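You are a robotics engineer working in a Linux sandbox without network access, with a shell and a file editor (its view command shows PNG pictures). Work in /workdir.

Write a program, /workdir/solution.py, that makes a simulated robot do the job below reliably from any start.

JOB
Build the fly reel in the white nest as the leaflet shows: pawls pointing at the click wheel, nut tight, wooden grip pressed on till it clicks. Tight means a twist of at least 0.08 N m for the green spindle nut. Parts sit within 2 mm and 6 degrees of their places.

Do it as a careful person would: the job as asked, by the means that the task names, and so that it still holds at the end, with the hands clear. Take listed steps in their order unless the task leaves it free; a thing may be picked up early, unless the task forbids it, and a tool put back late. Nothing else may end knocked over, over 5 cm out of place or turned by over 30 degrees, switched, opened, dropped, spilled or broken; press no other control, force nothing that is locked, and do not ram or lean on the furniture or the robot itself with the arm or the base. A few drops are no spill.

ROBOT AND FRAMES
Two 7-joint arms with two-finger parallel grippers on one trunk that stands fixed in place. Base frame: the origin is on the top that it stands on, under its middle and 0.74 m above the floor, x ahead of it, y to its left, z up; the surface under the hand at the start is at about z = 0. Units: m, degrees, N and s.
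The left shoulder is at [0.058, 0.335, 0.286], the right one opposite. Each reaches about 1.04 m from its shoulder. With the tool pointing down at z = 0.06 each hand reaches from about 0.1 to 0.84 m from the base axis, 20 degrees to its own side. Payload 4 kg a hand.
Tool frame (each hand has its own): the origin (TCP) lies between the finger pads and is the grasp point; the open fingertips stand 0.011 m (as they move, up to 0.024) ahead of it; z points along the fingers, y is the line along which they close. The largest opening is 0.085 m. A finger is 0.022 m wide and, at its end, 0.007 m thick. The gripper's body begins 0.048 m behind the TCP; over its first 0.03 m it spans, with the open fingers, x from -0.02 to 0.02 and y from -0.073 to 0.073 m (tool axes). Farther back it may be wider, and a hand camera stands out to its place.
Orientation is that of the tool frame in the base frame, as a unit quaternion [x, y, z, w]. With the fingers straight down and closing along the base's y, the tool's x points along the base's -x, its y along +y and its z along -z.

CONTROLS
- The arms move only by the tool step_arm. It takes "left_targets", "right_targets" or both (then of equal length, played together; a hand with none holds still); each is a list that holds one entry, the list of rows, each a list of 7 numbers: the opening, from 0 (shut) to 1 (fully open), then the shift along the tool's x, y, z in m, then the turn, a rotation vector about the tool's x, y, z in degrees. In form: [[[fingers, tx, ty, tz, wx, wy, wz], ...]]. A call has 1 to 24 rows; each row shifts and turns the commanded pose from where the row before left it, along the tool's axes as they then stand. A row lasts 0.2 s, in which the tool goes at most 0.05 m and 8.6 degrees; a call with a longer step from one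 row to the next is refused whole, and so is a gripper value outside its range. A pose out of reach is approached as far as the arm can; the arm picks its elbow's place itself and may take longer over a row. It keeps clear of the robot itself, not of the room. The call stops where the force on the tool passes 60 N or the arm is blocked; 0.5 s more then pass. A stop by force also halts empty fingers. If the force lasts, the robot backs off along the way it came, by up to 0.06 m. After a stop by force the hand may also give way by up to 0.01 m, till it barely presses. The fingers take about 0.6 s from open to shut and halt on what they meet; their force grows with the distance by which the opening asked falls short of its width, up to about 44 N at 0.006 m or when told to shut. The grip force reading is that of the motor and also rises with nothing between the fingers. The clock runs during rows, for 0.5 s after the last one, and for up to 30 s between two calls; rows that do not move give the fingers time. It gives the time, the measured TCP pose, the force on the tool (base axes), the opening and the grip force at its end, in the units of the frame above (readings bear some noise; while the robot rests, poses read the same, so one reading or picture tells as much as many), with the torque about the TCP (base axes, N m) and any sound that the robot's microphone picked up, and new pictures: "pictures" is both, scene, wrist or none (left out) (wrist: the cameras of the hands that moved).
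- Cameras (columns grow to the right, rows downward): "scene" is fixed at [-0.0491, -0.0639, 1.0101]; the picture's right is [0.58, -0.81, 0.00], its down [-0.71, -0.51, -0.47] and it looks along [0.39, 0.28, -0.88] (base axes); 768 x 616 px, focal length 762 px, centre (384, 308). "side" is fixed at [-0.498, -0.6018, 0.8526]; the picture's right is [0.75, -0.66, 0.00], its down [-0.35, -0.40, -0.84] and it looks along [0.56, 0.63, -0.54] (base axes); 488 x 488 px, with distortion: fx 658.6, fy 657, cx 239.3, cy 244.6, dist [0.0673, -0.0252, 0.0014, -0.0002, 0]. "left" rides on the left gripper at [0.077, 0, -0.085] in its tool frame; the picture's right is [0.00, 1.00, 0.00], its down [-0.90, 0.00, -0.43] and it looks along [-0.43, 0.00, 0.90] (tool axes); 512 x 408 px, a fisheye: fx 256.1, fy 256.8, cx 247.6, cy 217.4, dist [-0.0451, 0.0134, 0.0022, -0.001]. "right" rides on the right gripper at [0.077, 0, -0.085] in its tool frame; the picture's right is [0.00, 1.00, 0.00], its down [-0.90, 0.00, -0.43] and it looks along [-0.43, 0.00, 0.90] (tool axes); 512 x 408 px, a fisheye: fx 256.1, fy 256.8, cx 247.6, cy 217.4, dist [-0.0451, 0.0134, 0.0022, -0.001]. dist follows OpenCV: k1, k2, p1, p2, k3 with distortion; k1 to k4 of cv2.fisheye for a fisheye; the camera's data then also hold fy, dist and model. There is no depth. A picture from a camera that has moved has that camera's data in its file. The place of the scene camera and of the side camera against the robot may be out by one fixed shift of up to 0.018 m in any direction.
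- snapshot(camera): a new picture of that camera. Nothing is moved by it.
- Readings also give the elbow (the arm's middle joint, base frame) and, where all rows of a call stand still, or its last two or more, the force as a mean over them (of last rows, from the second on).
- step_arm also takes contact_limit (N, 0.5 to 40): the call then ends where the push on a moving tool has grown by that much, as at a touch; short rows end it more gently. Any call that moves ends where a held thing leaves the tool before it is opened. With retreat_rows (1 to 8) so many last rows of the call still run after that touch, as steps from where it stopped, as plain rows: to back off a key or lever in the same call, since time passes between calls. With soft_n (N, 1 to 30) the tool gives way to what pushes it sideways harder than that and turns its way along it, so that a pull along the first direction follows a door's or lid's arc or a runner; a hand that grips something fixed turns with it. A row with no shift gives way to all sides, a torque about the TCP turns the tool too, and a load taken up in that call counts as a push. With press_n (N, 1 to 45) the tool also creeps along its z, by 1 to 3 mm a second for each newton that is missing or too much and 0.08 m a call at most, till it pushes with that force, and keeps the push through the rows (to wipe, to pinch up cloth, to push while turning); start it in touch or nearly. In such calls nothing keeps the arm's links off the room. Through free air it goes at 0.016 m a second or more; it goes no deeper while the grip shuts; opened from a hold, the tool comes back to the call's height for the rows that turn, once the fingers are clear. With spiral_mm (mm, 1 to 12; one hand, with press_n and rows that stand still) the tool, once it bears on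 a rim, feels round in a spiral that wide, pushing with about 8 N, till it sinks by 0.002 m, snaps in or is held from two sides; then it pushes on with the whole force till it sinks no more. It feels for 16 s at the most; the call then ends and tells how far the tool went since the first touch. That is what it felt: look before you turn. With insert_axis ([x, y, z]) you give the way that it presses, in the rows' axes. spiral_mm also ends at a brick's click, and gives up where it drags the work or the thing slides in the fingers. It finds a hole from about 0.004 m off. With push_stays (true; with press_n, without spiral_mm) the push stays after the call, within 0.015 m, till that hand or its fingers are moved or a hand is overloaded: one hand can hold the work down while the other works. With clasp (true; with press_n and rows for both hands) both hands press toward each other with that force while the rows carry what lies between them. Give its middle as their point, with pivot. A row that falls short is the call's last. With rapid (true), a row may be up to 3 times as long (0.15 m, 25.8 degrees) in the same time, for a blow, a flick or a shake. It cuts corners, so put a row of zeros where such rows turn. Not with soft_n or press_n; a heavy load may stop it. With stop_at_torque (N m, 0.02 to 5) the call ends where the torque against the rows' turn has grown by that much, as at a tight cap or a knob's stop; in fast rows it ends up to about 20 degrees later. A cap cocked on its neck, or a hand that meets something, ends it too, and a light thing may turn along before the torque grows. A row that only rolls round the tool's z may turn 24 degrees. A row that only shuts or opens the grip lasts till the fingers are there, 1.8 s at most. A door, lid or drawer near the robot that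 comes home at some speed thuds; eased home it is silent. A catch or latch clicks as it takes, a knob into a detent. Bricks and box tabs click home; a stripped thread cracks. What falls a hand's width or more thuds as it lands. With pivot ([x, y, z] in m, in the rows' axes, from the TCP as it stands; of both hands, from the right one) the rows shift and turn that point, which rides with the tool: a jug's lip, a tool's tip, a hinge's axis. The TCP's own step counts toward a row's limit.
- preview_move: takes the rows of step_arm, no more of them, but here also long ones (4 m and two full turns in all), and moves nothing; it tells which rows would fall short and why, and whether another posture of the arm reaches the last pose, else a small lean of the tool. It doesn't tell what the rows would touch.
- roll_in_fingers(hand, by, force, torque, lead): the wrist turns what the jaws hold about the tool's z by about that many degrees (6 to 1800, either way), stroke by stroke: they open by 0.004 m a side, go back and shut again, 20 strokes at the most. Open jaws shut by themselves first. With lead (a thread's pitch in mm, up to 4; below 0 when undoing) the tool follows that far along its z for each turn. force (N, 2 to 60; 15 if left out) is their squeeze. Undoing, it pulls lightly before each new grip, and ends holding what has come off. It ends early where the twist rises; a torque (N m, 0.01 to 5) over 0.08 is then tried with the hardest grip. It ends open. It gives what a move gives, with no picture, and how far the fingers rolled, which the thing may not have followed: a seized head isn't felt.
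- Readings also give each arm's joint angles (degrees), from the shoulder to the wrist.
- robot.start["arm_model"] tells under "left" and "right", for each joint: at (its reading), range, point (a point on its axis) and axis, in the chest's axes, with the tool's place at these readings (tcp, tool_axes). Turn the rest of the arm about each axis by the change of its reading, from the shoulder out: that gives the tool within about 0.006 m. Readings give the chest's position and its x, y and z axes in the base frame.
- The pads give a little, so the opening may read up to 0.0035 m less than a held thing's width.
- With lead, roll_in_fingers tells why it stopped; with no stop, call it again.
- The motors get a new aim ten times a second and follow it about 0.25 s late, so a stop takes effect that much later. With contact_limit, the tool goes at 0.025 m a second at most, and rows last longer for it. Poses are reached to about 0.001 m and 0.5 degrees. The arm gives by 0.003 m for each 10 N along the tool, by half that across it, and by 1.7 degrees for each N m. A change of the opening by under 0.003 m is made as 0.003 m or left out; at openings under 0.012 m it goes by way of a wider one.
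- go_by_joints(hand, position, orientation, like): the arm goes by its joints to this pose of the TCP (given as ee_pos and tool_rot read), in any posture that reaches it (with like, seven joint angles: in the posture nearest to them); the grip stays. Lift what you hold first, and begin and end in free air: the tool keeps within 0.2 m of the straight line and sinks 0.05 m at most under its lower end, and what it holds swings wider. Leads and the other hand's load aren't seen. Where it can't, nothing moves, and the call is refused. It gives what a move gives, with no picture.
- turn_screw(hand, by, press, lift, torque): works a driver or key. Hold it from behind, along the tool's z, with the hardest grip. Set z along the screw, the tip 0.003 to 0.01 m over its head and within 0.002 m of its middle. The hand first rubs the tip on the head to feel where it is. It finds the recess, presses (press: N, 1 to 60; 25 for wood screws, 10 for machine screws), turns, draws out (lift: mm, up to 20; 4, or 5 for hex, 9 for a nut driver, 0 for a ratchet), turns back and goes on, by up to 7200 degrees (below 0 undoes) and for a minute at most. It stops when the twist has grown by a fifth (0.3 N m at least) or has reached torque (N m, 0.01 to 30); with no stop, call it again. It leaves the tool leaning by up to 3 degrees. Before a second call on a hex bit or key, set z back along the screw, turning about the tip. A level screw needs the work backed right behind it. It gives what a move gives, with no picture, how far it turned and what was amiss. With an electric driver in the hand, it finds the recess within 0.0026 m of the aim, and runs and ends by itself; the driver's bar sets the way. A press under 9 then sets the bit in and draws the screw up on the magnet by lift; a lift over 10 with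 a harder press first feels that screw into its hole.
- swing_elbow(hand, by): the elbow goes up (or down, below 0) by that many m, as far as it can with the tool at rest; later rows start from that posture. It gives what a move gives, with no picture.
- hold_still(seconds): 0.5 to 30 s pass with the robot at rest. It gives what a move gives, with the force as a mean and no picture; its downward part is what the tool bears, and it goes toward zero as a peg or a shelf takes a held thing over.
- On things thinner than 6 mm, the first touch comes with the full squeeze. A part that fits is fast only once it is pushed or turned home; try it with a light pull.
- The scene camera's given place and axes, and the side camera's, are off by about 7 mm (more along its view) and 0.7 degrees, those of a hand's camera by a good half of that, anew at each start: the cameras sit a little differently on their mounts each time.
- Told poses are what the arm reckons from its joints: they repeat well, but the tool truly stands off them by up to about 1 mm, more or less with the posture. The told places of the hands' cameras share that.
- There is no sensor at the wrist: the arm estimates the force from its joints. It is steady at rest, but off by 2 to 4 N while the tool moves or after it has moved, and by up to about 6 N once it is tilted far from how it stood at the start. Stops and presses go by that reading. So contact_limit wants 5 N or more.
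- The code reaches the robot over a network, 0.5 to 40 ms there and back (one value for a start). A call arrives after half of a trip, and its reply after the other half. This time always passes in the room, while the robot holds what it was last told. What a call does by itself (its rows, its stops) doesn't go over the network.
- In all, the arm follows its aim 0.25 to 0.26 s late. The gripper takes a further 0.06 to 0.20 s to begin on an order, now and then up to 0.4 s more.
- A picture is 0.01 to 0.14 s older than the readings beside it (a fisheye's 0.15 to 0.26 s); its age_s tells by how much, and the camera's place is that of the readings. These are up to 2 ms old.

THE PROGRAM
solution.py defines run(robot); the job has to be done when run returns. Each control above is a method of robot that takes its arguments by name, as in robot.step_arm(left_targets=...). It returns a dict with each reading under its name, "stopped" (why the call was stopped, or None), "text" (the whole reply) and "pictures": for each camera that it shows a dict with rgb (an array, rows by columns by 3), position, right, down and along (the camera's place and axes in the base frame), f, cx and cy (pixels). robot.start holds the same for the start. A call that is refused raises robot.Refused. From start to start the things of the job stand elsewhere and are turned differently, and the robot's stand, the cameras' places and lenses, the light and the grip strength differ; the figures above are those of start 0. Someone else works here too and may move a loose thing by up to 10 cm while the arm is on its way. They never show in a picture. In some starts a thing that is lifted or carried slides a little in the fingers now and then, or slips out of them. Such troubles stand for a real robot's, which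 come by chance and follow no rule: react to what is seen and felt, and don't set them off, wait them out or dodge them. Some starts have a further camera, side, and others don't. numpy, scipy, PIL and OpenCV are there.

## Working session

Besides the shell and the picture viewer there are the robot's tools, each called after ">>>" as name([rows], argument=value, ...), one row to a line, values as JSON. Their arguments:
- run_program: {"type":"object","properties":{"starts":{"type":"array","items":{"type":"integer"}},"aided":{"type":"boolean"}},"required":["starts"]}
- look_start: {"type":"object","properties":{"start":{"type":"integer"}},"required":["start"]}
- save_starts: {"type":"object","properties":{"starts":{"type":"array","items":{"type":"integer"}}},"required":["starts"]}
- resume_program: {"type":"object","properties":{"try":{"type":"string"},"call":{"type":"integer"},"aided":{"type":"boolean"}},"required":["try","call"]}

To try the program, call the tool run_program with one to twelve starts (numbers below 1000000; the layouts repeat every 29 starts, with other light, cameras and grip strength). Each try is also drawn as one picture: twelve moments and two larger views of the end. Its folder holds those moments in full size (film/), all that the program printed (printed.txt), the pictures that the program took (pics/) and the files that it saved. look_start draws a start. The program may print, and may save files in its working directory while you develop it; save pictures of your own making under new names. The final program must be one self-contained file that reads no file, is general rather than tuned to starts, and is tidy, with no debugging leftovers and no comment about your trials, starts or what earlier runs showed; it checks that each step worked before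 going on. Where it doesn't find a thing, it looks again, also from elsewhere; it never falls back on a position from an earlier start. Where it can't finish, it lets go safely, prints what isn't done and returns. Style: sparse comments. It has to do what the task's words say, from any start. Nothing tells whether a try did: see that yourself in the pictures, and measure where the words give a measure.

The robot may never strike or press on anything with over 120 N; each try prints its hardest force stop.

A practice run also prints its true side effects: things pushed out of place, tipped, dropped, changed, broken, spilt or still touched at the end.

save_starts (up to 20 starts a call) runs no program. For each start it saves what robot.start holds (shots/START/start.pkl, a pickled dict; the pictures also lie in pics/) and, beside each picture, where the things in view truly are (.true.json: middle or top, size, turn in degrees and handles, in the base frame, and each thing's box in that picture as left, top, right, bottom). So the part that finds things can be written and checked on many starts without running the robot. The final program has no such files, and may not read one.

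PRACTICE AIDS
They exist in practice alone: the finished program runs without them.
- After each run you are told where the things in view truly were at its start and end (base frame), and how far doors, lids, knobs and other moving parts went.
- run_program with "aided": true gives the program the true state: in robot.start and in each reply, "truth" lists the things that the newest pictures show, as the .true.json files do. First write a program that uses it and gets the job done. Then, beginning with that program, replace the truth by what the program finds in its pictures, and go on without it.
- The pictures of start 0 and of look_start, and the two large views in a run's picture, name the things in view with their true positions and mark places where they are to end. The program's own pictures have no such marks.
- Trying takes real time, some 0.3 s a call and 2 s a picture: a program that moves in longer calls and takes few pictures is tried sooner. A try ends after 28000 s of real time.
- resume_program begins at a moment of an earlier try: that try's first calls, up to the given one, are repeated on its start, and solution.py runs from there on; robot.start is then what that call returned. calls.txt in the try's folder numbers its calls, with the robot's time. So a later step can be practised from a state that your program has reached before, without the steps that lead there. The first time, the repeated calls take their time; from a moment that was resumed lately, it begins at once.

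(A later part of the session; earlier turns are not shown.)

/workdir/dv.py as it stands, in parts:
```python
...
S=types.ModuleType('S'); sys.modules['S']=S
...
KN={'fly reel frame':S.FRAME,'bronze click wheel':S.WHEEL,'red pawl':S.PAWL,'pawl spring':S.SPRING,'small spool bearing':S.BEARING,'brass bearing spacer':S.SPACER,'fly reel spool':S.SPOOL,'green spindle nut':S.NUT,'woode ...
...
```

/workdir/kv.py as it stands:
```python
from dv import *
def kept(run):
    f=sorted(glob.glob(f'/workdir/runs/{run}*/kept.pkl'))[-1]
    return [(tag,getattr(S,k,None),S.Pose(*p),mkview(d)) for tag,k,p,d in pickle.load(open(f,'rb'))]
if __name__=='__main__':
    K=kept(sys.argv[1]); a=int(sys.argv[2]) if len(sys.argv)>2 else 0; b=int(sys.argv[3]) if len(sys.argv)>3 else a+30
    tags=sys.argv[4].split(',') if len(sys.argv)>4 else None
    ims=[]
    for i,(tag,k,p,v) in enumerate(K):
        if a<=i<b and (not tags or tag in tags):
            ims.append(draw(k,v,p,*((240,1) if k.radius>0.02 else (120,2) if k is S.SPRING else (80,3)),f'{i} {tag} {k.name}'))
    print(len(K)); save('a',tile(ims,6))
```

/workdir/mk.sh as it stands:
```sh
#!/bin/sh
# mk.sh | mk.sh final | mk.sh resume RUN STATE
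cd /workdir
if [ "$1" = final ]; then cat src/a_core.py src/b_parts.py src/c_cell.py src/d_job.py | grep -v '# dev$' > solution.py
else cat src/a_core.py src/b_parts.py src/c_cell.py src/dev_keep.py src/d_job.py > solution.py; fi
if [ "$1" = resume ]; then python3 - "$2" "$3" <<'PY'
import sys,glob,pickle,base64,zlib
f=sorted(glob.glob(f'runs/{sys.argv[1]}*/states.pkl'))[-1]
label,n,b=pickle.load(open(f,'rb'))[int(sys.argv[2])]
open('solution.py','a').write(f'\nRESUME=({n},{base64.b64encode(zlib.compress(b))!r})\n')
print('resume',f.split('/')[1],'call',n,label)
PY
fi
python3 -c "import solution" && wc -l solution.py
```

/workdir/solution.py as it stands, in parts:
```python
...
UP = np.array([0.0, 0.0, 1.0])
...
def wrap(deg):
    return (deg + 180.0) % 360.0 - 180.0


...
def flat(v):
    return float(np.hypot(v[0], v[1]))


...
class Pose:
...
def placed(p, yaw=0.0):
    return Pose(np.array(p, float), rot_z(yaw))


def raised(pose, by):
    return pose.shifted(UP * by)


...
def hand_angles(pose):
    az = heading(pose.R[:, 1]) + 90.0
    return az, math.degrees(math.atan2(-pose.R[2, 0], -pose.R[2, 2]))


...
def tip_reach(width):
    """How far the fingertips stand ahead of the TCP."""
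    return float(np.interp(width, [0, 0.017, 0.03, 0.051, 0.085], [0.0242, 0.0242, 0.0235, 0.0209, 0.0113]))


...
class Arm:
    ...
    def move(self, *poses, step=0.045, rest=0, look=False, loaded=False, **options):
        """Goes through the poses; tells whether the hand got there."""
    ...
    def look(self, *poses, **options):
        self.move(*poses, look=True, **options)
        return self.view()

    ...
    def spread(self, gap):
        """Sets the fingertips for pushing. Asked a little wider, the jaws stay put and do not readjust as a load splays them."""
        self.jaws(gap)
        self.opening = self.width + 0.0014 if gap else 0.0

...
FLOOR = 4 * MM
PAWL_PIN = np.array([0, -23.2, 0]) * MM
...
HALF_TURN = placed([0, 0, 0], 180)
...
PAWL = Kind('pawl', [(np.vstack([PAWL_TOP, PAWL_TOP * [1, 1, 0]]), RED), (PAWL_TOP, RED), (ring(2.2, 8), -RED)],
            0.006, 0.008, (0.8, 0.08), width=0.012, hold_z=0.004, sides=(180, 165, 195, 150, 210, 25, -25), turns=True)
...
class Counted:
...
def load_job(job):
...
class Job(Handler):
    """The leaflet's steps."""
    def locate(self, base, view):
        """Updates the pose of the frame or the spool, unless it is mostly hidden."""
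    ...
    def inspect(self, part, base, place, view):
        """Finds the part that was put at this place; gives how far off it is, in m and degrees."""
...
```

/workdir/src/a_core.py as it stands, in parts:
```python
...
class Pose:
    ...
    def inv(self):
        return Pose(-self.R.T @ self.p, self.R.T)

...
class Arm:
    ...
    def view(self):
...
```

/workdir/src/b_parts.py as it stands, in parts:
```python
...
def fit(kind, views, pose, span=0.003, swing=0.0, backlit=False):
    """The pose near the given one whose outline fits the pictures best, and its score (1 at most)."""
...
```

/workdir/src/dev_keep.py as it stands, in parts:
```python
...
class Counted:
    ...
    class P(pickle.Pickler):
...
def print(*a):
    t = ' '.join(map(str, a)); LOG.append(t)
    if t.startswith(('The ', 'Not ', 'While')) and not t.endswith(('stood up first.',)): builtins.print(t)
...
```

View /workdir/v/a.png

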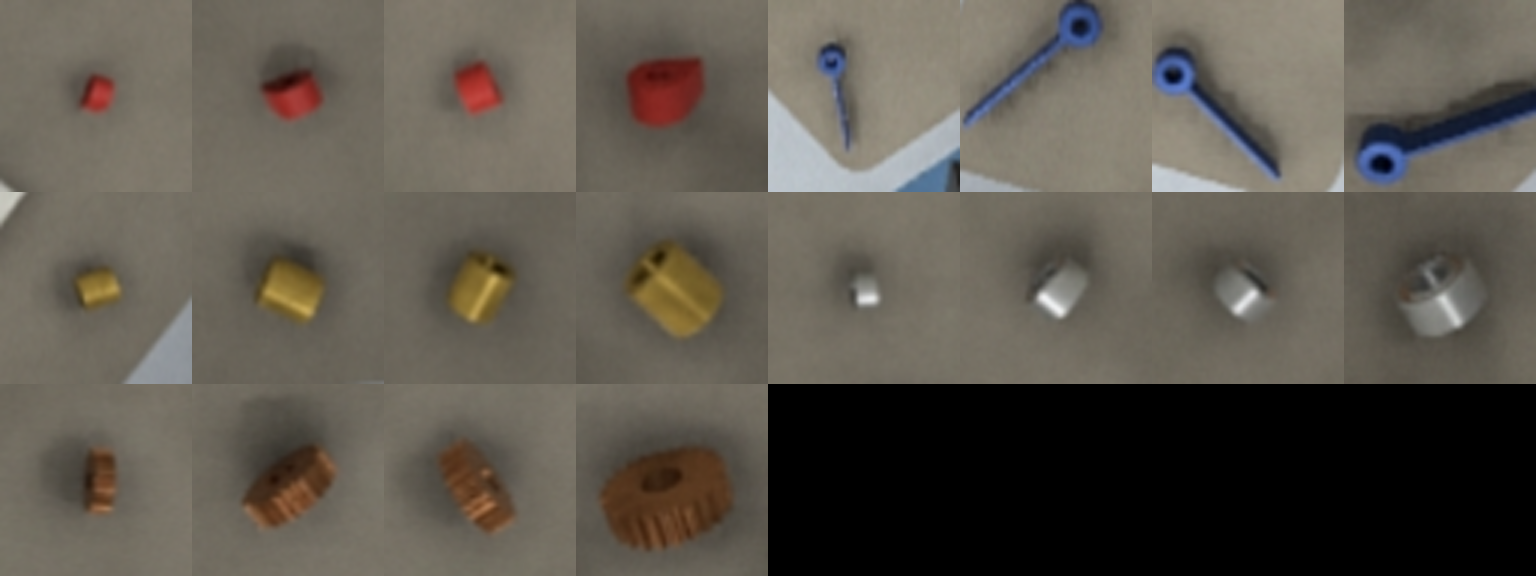

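```bash
cd /workdir && python3 - <<'E'
import cv2,numpy as np,glob
ims=[cv2.imread(f) for n in ('076','077','306','307') for f in glob.glob(f'runs/045_start65/pics/{n}_*.png')]
print(len(ims))
cv2.imwrite('v/a.png',cv2.resize(np.vstack([np.hstack(ims[:2]),np.hstack(ims[2:4])]),None,fx=1.5,fy=1.5))
E
```

```text
4
```

View /workdir/v/a.png

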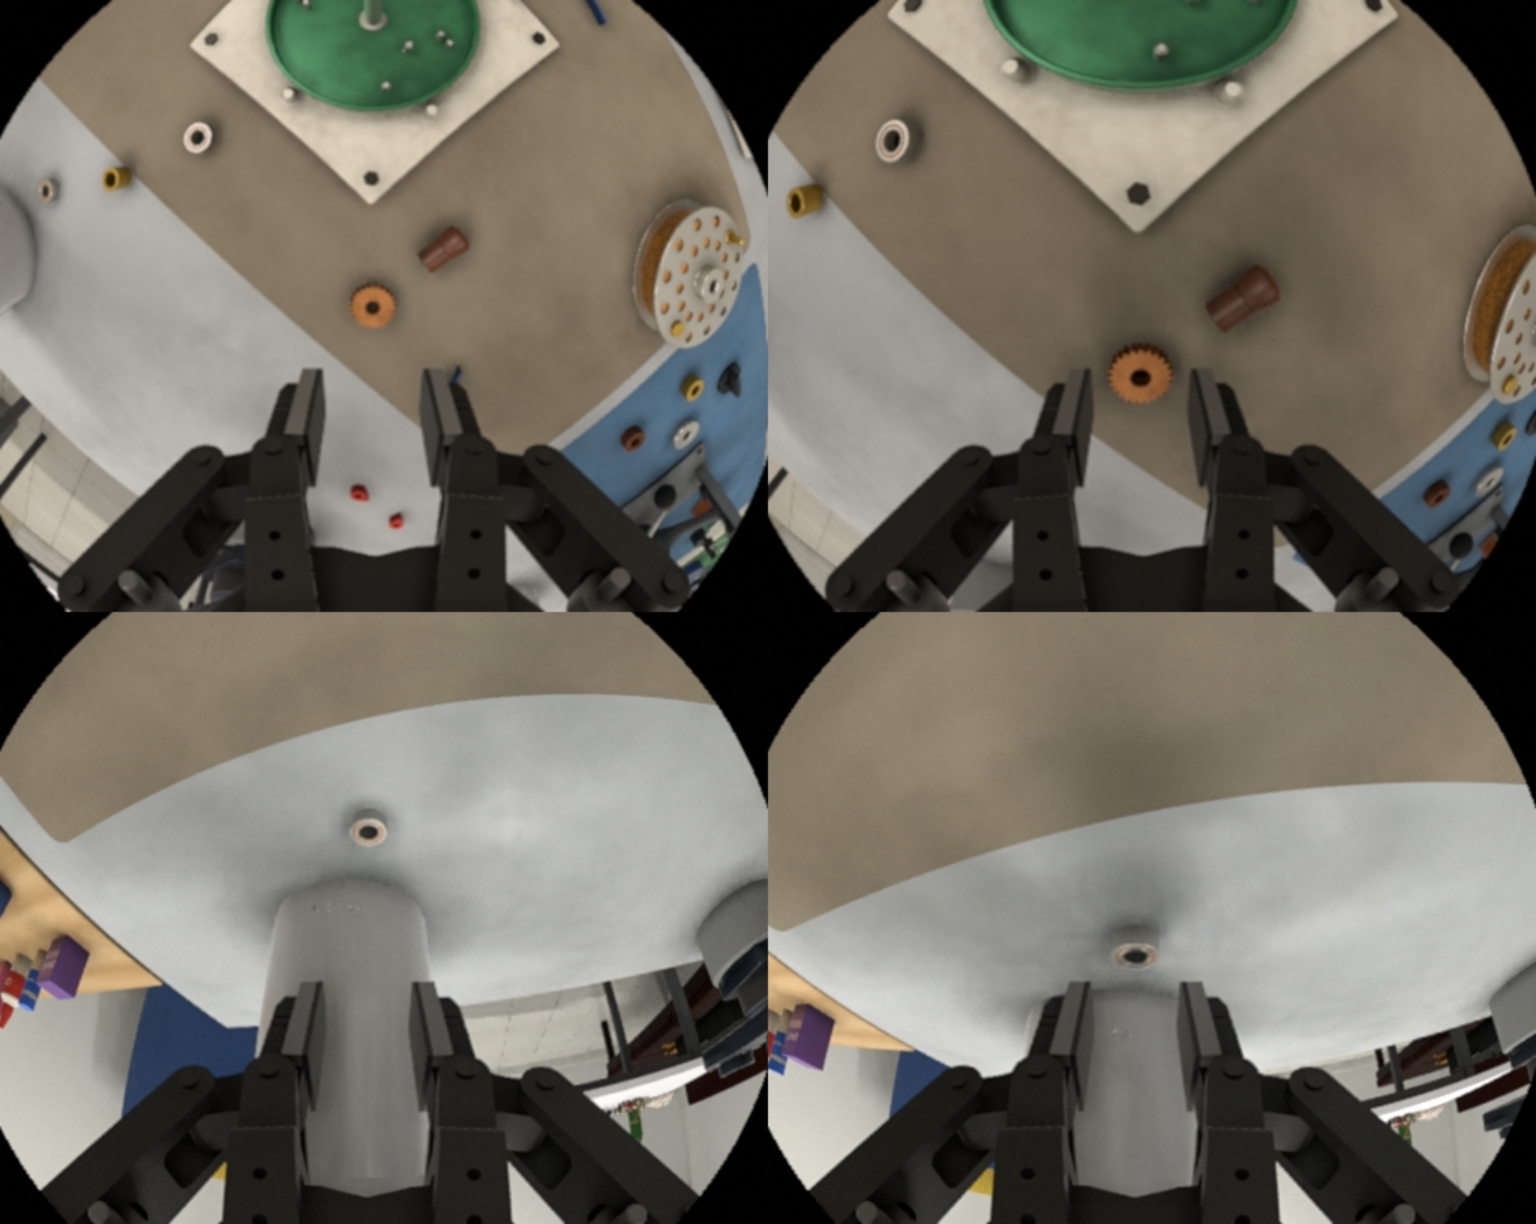

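```bash
cd /workdir && python3 - <<'E'
import cv2,numpy as np,glob
ims=[cv2.imread(f) for n in ('089','093','095','099') for f in glob.glob(f'runs/045_start65/pics/{n}_*.png')]
print(len(ims))
cv2.imwrite('v/b.png',cv2.resize(np.vstack([np.hstack(ims[:2]),np.hstack(ims[2:4])]),None,fx=1.2,fy=1.2))
E
python3 kv.py 045_start59 0 300 closed,hover
```

```text
4
112
```

View /workdir/v/b.png

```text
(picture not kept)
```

View /workdir/v/a.png

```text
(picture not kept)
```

```bash
cd /workdir; grep -v "^    push" runs/045_start58/log.txt | sed -n 20,75p | cut -c1-200; python3 - <<'E'
from kv import *
for i,(tag,k,p,v) in enumerate(kept('045_start58')):
    if tag=='placed' and k is S.PAWL:
        F=[t for t in v.truth if t['name']=='fly reel frame'][0]
        print(i,round(p.yaw,1),[(t['name'],t['yaw'],t['centre']) for t in v.truth if t['name'] in('red pawl','fly reel frame','bronze click wheel')])
E
```

```text
  carried 0.0224 0.35 [-0.    0.15  0.  ] -0.0
  base [ 0.14 -0.14] -0.16 0.44
  lowered [-0.74  0.67  2.6 ] True [ 1.4 -0.6  1.9] 
  base [-0.42  0.08] -0.15 0.45
  placed [ 0.   -0.76] -0.0 0.52
== state 2 pawl call 74
plan pawl left [-46.  -0.] [-84.  -0.] [ 0.   0.  28.2] 12 4.6 [ 61.  21.  56. 141. -33.  32. -88.]
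  seen [ 0.3  -0.32] 1.8 0.71
  seen [-0.22 -0.13] 0.0 0.5
  down [-0.61  0.54 -0.1 ] False [0.4 0.7 1.5]
  closed 0.012 0.2 [-0.37  0.7   0.05] -0.1
  carried 0.012 0.26 [ 0.23 -0.2  -0.  ] 0.0
  base [-0.19 -0.29] 0.22 0.26
  lowered [-0.4   0.38 -0.15] False [ 1.4 -0.3  2.4] 
  base [0.43 0.14] 0.0 0.3
  placed [ 0.74 -0.18] 7.5 0.82
  touched [-0.04 -0.21  0.21] True [ 0.8 -0.8  1.6]
  base [0.06 1.01] 0.32 0.3
  placed [ 0.64 -0.19] 4.3 0.78
  touched [-0.66  0.18  0.31] True [ 1.4 -0.6  1.4]
  base [-0.09  0.81] -0.27 0.3
  placed [ 0.49 -0.21] 4.3 0.79
  touched [ 0.29 -0.15  0.4 ] True [ 0.3 -0.7  2.8]
  base [0.35 0.58] 0.27 0.33
  placed [0.63 0.16] 5.1 0.77
The pawl once more: it does not point the right way.
== state 3 pawl call 102
plan pawl left [-48.  -0.] [-60.  -0.] [-6.06 -3.5  28.2 ] 12 6.4 [ 17.  17.  -8. 138.   5.  25.  74.]
  seen [ 0.26 -0.29] -4.5 0.81
  seen [-0.34  0.12] 0.7 0.59
  down [ 0.19 -0.31  3.6 ] True [0.6 0.4 1.7]
The pawl once more: the fingers met something.
== state 4 pawl call 107
plan pawl left [-66.  30.] [-75.  30.] [-4.   -1.07 27.76] 12 6.0 [ 24.  28.   2. 140.  -4.  13.  33.]
  seen [ 0.1  -0.11] -1.4 0.77
  seen [-0.46  0.08] 1.1 0.51
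  down [ 0.83 -0.52  1.54] False [0.6 0.3 5.7]
  closed 0.012 0.25 [ 1.37  0.59 -0.8 ] 0.0
  carried 0.012 0.28 [-0.04 -0.04 -0.  ] 0.0
  lowered [-0.02 -0.4   3.15] True [ 0.1 -0.4  0.6] 
  seen [ 0.2  -0.37] -2.0 0.59
The pawl once more: it had to be moved first.
== state 5 pawl call 119
plan pawl left [-76.  -0.] [-69.  -0.] [ 0.   0.  28.2] 12 4.8 [ 40.  43.   7. 101.  17.  60.  30.]
  seen [-0.15  0.  ] -0.9 0.7
  seen [-0.17 -0.06] -0.7 0.52
  down [-0.17 -0.03 -0.5 ] False [-0.5 -0.4  0.7]
  closed 0.012 0.22 [-0.46  0.35 -0.38] -0.2
  carried 0.012 0.23 [0.35 0.09 0.  ] -0.0
  base [-0.33  0.98] -1.79 0.29
  lowered [-0.11  0.33 -0.28] False [1.  0.9 0.5] 
  base [-0.09  0.31] 0.0 0.31
  placed [ 0.5  -0.25] -1.0 0.8
== state 6 pawl call 131
plan pawl right [54. -0.] [80. -0.] [ 0.   0.  28.2] 12 5.6 [ 25.  33. -50.  63.  25.  93. -62.]
  seen [-0.65  0.27] 3.6 0.59
18 103.6 [('fly reel frame', -84.0, [0.303, 0.259, 0.037]), ('bronze click wheel', 115.0, [0.295, 0.258, 0.016]), ('red pawl', -79.0, [0.297, 0.238, 0.014]), ('red pawl', 71.0, [0.152, -0.003, 0.004])]
20 100.7 [('fly reel frame', -84.0, [0.303, 0.259, 0.037]), ('bronze click wheel', 115.0, [0.295, 0.258, 0.016]), ('red pawl', -80.0, [0.297, 0.238, 0.014]), ('red pawl', 71.0, [0.152, -0.003, 0.004])]
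22 100.5 [('fly reel frame', -84.0, [0.303, 0.259, 0.037]), ('bronze click wheel', 115.0, [0.295, 0.258, 0.016]), ('red pawl', -80.0, [0.297, 0.238, 0.014]), ('red pawl', 71.0, [0.152, -0.003, 0.004])]
24 101.5 [('fly reel frame', -84.0, [0.303, 0.259, 0.037]), ('bronze click wheel', 115.0, [0.295, 0.258, 0.016]), ('red pawl', -80.0, [0.297, 0.238, 0.014]), ('red pawl', 71.0, [0.152, -0.003, 0.004])]
38 93.6 [('fly reel frame', -85.0, [0.303, 0.259, 0.037]), ('bronze click wheel', 114.0, [0.295, 0.259, 0.016]), ('red pawl', -86.0, [0.297, 0.238, 0.014]), ('red pawl', 71.0, [0.152, -0.003, 0.004])]
45 -83.7 [('fly reel frame', -85.0, [0.303, 0.259, 0.037]), ('bronze click wheel', 114.0, [0.295, 0.259, 0.016]), ('red pawl', -86.0, [0.297, 0.238, 0.014]), ('red pawl', 96.0, [0.293, 0.28, 0.014])]
```

```bash
cd /workdir && grep -A3 "not where" runs/045_start63/log.txt runs/045_start64/log.txt | cut -c1-420; grep -m1 stock runs/045_start63/log.txt;  grep -m1 stock runs/045_start64/log.txt; tail -12 runs/045_start63/log.txt
```

```text
runs/045_start63/log.txt:The click wheel once more: it was not where it had been seen.
runs/045_start63/log.txt-== state 3 click wheel call 87
runs/045_start63/log.txt-stock 11 / 11 [('spoo', 362, -116, 0, 0.92), ('clic', 138, -65, 0, 0.83), ('nut', 267, 223, 0, 0.63), ('bear', 205, 223, 0, 0.99), ('bear', 41, 142, 0, 0.93), ('grip', 437, 103, 0, 0.66), ('spac', 198, 82, 0, 0.81), ('pawl', 268, -114, 0, 0.81), ('pawl', 374, -19, 0, 0.78), ('spri', 125, 92, 0, 0.76), ('spri', 127, 202, 0, 0.75)]
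runs/045_start63/log.txt-plan click wheel left [30. -0.] [63. -0.] [ 0.    0.   25.68] 23 0.1 [  60.   15.   54.  117.   -1.   71. -145.]
--
runs/045_start63/log.txt:The grip once more: it was not where it had been seen.
runs/045_start63/log.txt-== state 16 grip call 345
runs/045_start63/log.txt-   unwound [-58.8, 27.4, 21.2, 63.7, -9.5, 90.8, -37.3]
runs/045_start63/log.txt-stock 1 / 1 [('grip', 354, -22, 0, 0.62)]
--
runs/045_start64/log.txt:The frame once more: it was not where it had been seen.
runs/045_start64/log.txt-== state 1 frame call 50
runs/045_start64/log.txt-   unwound [-59.4, 26.6, 19.9, 64.9, -8.6, 89.7, -37.5]
runs/045_start64/log.txt-stock 12 / 12 [('fram', 374, 324, 0, 0.65), ('spoo', 343, -123, 0, 0.92), ('clic', 243, 80, 0, 0.66), ('nut', 125, 77, 0, 0.64), ('bear', 271, 232, 0, 0.96), ('bear', 154, 127, 0, 0.82), ('grip', 247, 154, 0, 0.59), ('spac', 456, -37, 0, 0.55), ('pawl', 108, -155, 0, 0.62), ('pawl', 174, -47, 0, 0.61), ('spri', 123, 167, 0, 0.7), ('spri', 340, -32, 0, 0.62)]
stock 12 / 12 [('fram', 241, 335, 0, 0.53), ('spoo', 362, -116, 0, 0.93), ('clic', 223, -38, 0, 0.74), ('nut', 267, 223, 0, 0.61), ('bear', 205, 223, 0, 0.99), ('bear', 41, 143, 0, 0.89), ('grip', 437, 103, 0, 0.65), ('spac', 199, 82, 0, 0.82), ('pawl', 268, -114, 0, 0.82), ('pawl', 374, -19, 0, 0.8), ('spri', 125, 92, 0, 0.73), ('spri', 127, 202, 0, 0.72)]
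stock 12 / 12 [('fram', 438, 248, 0, 0.52), ('spoo', 343, -122, 0, 0.92), ('clic', 243, 80, 0, 0.69), ('nut', 132, 71, 0, 0.65), ('bear', 270, 231, 0, 0.96), ('bear', 154, 128, 0, 0.86), ('grip', 246, 153, 0, 0.58), ('spac', 456, -36, 0, 0.58), ('pawl', 174, -46, 0, 0.57), ('pawl', 108, -154, 0, 0.53), ('spri', 123, 166, 0, 0.74), ('spri', 341, -31, 0, 0.64)]
  carried 0.0156 0.34 [ 0.05 -0.06  0.  ] -0.0
  base [0.39 0.83] 0.3 0.82
  lowered [ 0.24 -0.59  3.02] True [-0.7 -0.1  0.9] 
    push 3.2 0.6 [ 0.2  -0.41] [0.3 0.3] 0.0 
    push 11.9 0.2 [ 0.3  -0.61] [-0.1  0.4] 0.0 
    push 17.1 -0.9 [ 0.5  -0.51] [ 1.2 -1.3] 0.0 snap
    push 26.2 -1.1 [ 0.8  -0.81] [0.  0.1] 0.0 snap
  base [-0.   -0.14] -0.8 0.77
  placed [-0.08  0.13] -0.0 0.63
  spool off 1.5787181064875142
The fly reel is built.
The verdict: 11 seen; frame z 0.037 tilt 0 odd: [('wooden grip', np.float64(1.9), 0, 0)]
```

```bash
cd /workdir && grep -h -B1 -A3 "touched" runs/03[4-9]*/log.txt runs/04*/log.txt | grep -v "base\|== state\|plan" | cut -c1-120 | head -120
```

```text
  placed [0.68 0.17] -3.4 0.84
  touched [ 0.17 -0.1  -0.12] False [ 0.5 -0.6  5.9]
  placed [ 0.57 -0.12] 0.6 0.84
--
  spool off -3.3618328195452136
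  touched [ 0.69 -0.43 -0.3 ] False [0.5 0.7 4.3]
  placed [-0.2  -0.38] 0.0 0.66
  spool off -1.0922287460917062
--
  placed [0.55 0.41] -4.1 0.8
  touched [-0.56 -0.1  -0.29] False [-1.9 -1.   5.7]
  placed [0.44 0.52] -2.9 0.75
  touched [-0.79  0.22 -0.49] False [-0.4  0.2  5.8]
  placed [0.65 0.72] -3.6 0.74
  touched [ 0.66 -0.47 -0.39] False [0.  0.1 6.3]
  placed [0.22 0.51] -2.9 0.74
--
  placed [ 0.74 -0.18] 7.5 0.82
  touched [-0.04 -0.21  0.21] True [ 0.8 -0.8  1.6]
  placed [ 0.64 -0.19] 4.3 0.78
  touched [-0.66  0.18  0.31] True [ 1.4 -0.6  1.4]
  placed [ 0.49 -0.21] 4.3 0.79
  touched [ 0.29 -0.15  0.4 ] True [ 0.3 -0.7  2.8]
  placed [0.63 0.16] 5.1 0.77
The pawl once more: it does not point the right way.
--
  placed [ 0.73 -0.06] 3.2 0.79
  touched [-0.25  0.68 -0.07] False [-1.3 -2.1  4.7]
  placed [ 0.82 -0.12] 1.5 0.8
```

```bash
cd /workdir && cat > t.py <<'E'
from kv import *
import re
from multiprocessing import Pool
def work(run):
    out=[]
    try: K=kept(run)
    except Exception as e: return []
    last=None
    for i,(tag,k,p,v) in enumerate(K):
        if tag=='closed': last=(k,v.hand.inv()@p,v)
        if tag=='hover' and last and last[0] is k and k is not None:
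            e=v.hand@last[1]
            near=S.fit(k,[v],e,0.0004,10,backlit=True); far=S.fit(k,[v],e,0.006,10,backlit=True)
            d=(far[0].p-e.p)@v.hand.R*1000
            tr=None
            if v.truth and last[2].truth:
                def c(view,pp):
                    t=min(view.truth,key=lambda t:np.linalg.norm(np.array(t.get('centre',[9,9,9]))-pp.p)+(0 if KN.get(t['name']) is not None and KN[t['name']].name==k.name else 1)); return view.hand.inv()@t['centre']
                tr=(c(v,e)-c(last[2],last[2].hand@last[1]))*1000
            if np.hypot(*d[:2])>0.9 or (tr is not None and np.linalg.norm(tr)>1.6): out.append((run,i,k.name,round(near[1],2),round(far[1],2),d.round(1),None if tr is None else tr.round(1)))
            else: out.append(None)
    return out
runs=[f.split('/')[1] for f in sorted(glob.glob('runs/0[34]*/kept.pkl')) if int(f[5:8])>=34]
with Pool(8) as P: R=sum(P.map(work,runs),[])
print(len(R))
for r in R:
    if r: print(*r)
E
timeout 550 python3 t.py; nproc
```

```text
245
037_start58 74 bearing 0.39 0.37 [-9.2  0.1  0. ] [ 0.4 -0.3 -0.3]
037_start61 62 pawl 0.02 0.05 [ 7.1 -2.5 -0. ] [ 8.  -7.5 19.2]
037_start62 3 frame 0.36 0.36 [-0.3  0.2 -0. ] [ 0.2 -1.4  1.1]
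037_start63 36 spring 0.2 0.23 [ 5.7 -0.9  0. ] [ 27.1 -56.6  21.1]
037_start63 79 nut 0.45 0.46 [ 1.6  0.  -0. ] [-0.1  0.3 -0.5]
037_start64 3 frame 0.39 0.39 [0. 0. 0.] [ 1.6 -2.7 -0. ]
037_start65 18 pawl 0.19 0.19 [ 0.9 -0.1  0. ] [ 1.7  0.4 -0.9]
044_start63 21 pawl 0.17 0.17 [-0.9  0.6  0. ] [-0.1  0.1  0. ]
045_start58 86 bearing 0.19 0.2 [0.1 2.9 0.1] [-0.2 -0.1 -0.1]
045_start59 64 bearing 0.34 0.41 [-3.2  1.3  0. ] [-0.1  0.7 -0.4]
045_start59 70 bearing 0.38 0.46 [-4.   0.2 -0. ] [-0.1 -0.  -0.4]
045_start59 76 bearing 0.38 0.42 [-3.6  0.5 -0. ] [0.  0.5 0.1]
045_start59 82 bearing 0.4 0.43 [-3.8  0.4 -0. ] [-0.7 -0.3 -0.2]
045_start61 50 spring 0.47 0.47 [0.4 0.2 0. ] [-0.4 -1.8 -0.2]
045_start62 3 frame 0.38 0.38 [-0.2  0.2 -0. ] [-0.2 -1.6  0.5]
045_start63 88 nut 0.44 0.44 [-1.2 -0.1  0. ] [-0.   0.1  0.1]
045_start64 23 pawl 0.26 0.26 [-0.2  0.1 -0. ] [1.5 0.6 0.1]
2
```

```bash
cd /workdir && ./mk.sh resume 045_start58 3 && cat >> solution.py <<'E'

def run(robot):
    robot = Counted(robot)
    job = Job(robot); load_job(job)
    arm = job.arms[1]; frame = job.built[0]
    part = min((p for p in job.parts if p.kind is PAWL), key=lambda p: flat(p.pose.p - job.nest.p))
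    first = placed(PAWL_PIN + UP * FLOOR, 90)
    place = min((first, HALF_TURN @ first), key=lambda pl: flat((frame.pose @ pl).p - part.pose.p))
    home = arm.aim
    def measure():
        view = arm.look(raised(arm.aim, 0.01), home)
        job.locate(frame, view); off, turn = job.inspect(part, frame, place, view)
        t = min((t for t in view.truth if t['name'] == 'red pawl'), key=lambda t: flat(np.array(t['centre']) - part.pose.p))
        return round(turn, 1), t['yaw']
    builtins.print(measure())
    def drag(by, gap, extra, shift, side=0.0):
        pin, along = (frame.pose @ place).p, arm.aim.R[:, 0]
        top = pin + shift * along * np.sign(along @ (pin - frame.pose.p)) + UP * PAWL.top + side * arm.aim.R[:, 1]
        touch = Pose(top + UP * tip_reach(gap), arm.aim.R)
        arm.spread(gap)
        arm.move(raised(touch, 0.02), raised(touch, 0.004))
        f0 = arm.force[2]
        arm.move(raised(touch, -extra), step=0.002, rest=2, loaded=True)
        s = f'by {by} gap {gap} extra {extra} shift {shift} side {side}: z {(arm.pose.p - touch.p)[2] * 1000:.1f} F {arm.force[2] - f0:.1f} w {arm.width}'
        n = math.ceil(abs(by) / 5); a0 = hand_angles(arm.pose)[0]
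        arm.move(*(placed(pin, by * (k + 1) / n) @ placed(-pin) @ arm.aim for k in range(n)), rest=2, loaded=True)
        a1 = hand_angles(arm.pose)[0]
        builtins.print(s, 'hand turned', round(wrap(a1 - a0), 1), measure())
    for gap, extra, shift, side in ((0.0065, 0.0025, 0.005, 0), (0.0065, 0.001, 0.005, 0), (0.0065, 0.005, 0.005, 0), (0.009, 0.0025, 0.005, 0), (0.0, 0.0025, 0.0145, 0), (0.0, 0.0025, 0.005, 0.0105), (0.0, 0.0025, 0.005, -0.0105)):
        for by in (-10, 10):
            drag(by, gap, extra, shift, side)
E
```

```text
resume 045_start58 call 102 pawl
1604 solution.py
```

>>> resume_program(try="045_start58", call=102, aided=true)

```text
start 58: the program ran to its end; ended at 332 s after 71 calls; force stops 0; side effects: none; picture: runs/046_start58/film.png
truly, at the start (base frame, m): fly reel frame middle [0.329, 0.415, 0.031], turned -99.0 degrees; bronze click wheel middle [0.344, 0.135, 0.004], turned 94.0 degrees; red pawl middle [0.257, 0.149, 0.004], turned -44.0 degrees; pawl spring middle [0.421, 0.249, 0.004], turned 34.0 degrees; small spool bearing middle [0.218, 0.479, 0.004], turned 149.0 degrees; red pawl middle [0.152, -0.003, 0.004], turned 71.0 degrees; pawl spring middle [0.051, 0.146, 0.004], turned -67.0 degrees; small spool bearing middle [0.162, 0.37, 0.004], turned -4.0 degrees; brass bearing spacer middle [0.399, 0.149, 0.007], turned -148.0 degrees; fly reel spool middle [0.403, 0.02, 0.02], turned 77.0 degrees; green spindle nut middle [0.186, 0.21, 0.007], turned -108.0 degrees; wooden grip middle [0.119, 0.198, 0.007], turned 143.0 degrees; knurled rotor nut middle [0.372, -0.081, 0.007], turned -84.0 degrees; rusty bearing middle [0.303, -0.088, 0.006], turned -84.0 degrees; winged drag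 nut middle [0.427, -0.125, 0.01], turned -84.0 degrees; bearing retainer middle [0.359, -0.142, 0.005], turned -84.0 degrees
truly, at the end (base frame, m): fly reel frame middle [0.304, 0.26, 0.037], turned -86.0 degrees; bronze click wheel middle [0.296, 0.259, 0.016], turned 114.0 degrees; red pawl middle [0.297, 0.238, 0.014], turned -83.0 degrees; pawl spring middle [0.421, 0.249, 0.004], turned 34.0 degrees; small spool bearing middle [0.218, 0.479, 0.004], turned 149.0 degrees; red pawl middle [0.152, -0.003, 0.004], turned 71.0 degrees; pawl spring middle [0.051, 0.146, 0.004], turned -67.0 degrees; small spool bearing middle [0.162, 0.37, 0.004], turned -4.0 degrees; brass bearing spacer middle [0.399, 0.149, 0.007], turned -148.0 degrees; fly reel spool middle [0.403, 0.02, 0.02], turned 77.0 degrees; green spindle nut middle [0.186, 0.21, 0.007], turned -108.0 degrees; wooden grip middle [0.119, 0.198, 0.007], turned 143.0 degrees; fly reel leaflet middle [0.568, 0.287, 0.133], turned -84.0 degrees; rusty bearing middle [0.303, -0.088, 0.006], turned -84.0 degrees; knurled rotor nut middle [0.372, -0.081, 0.007], turned -84.0 degrees; blue bearing middle [0.237, -0.13, 0.006], turned -84.0 degrees
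(5.6, -80.0)
by -10 gap 0.0065 extra 0.0025 shift 0.005 side 0: z 0.1 F 7.2 w 0.0076 hand turned -10.0 (3.9, -81.0)
by 10 gap 0.0065 extra 0.0025 shift 0.005 side 0: z 0.1 F 8.6 w 0.0076 hand turned 10.1 (4.9, -81.0)
by -10 gap 0.0065 extra 0.001 shift 0.005 side 0: z 0.1 F 2.0 w 0.0072 hand turned -9.9 (0.9, -83.0)
by 10 gap 0.0065 extra 0.001 shift 0.005 side 0: z 0.2 F 4.8 w 0.0076 hand turned 10.2 (4.0, -81.0)
by -10 gap 0.0065 extra 0.005 shift 0.005 side 0: z -0.1 F 14.4 w 0.0076 hand turned -10.0 (3.6, -81.0)
by 10 gap 0.0065 extra 0.005 shift 0.005 side 0: z 0.0 F 15.1 w 0.0076 hand turned 9.8 (4.5, -81.0)
by -10 gap 0.009 extra 0.0025 shift 0.005 side 0: z -0.1 F 8.1 w 0.0072 hand turned -10.2 (2.7, -82.0)
by 10 gap 0.009 extra 0.0025 shift 0.005 side 0: z -0.1 F 8.9 w 0.0076 hand turned 10.3 (3.5, -81.0)
by -10 gap 0.0 extra 0.0025 shift 0.0145 side 0: z -0.1 F 8.1 w 0.0 hand turned -9.8 (2.3, -83.0)
by 10 gap 0.0 extra 0.0025 shift 0.0145 side 0: z -0.2 F 6.2 w 0.0 hand turned 9.9 (3.2, -81.0)
by -10 gap 0.0 extra 0.0025 shift 0.005 side 0.0105: z -0.7 F 4.1 w 0.0 hand turned -9.9 (-3.0, -88.0)
by 10 gap 0.0 extra 0.0025 shift 0.005 side 0.0105: z -0.6 F 7.7 w 0.0 hand turned 9.7 (6.8, -79.0)
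by -10 gap 0.0 extra 0.0025 shift 0.005 side -0.0105: z -1.0 F 4.9 w 0.0 hand turned -9.9 (2.0, -83.0)
by 10 gap 0.0 extra 0.0025 shift 0.005 side -0.0105: z -0.7 F 3.4 w 0.0 hand turned 9.8 (4.4, -83.0)
```

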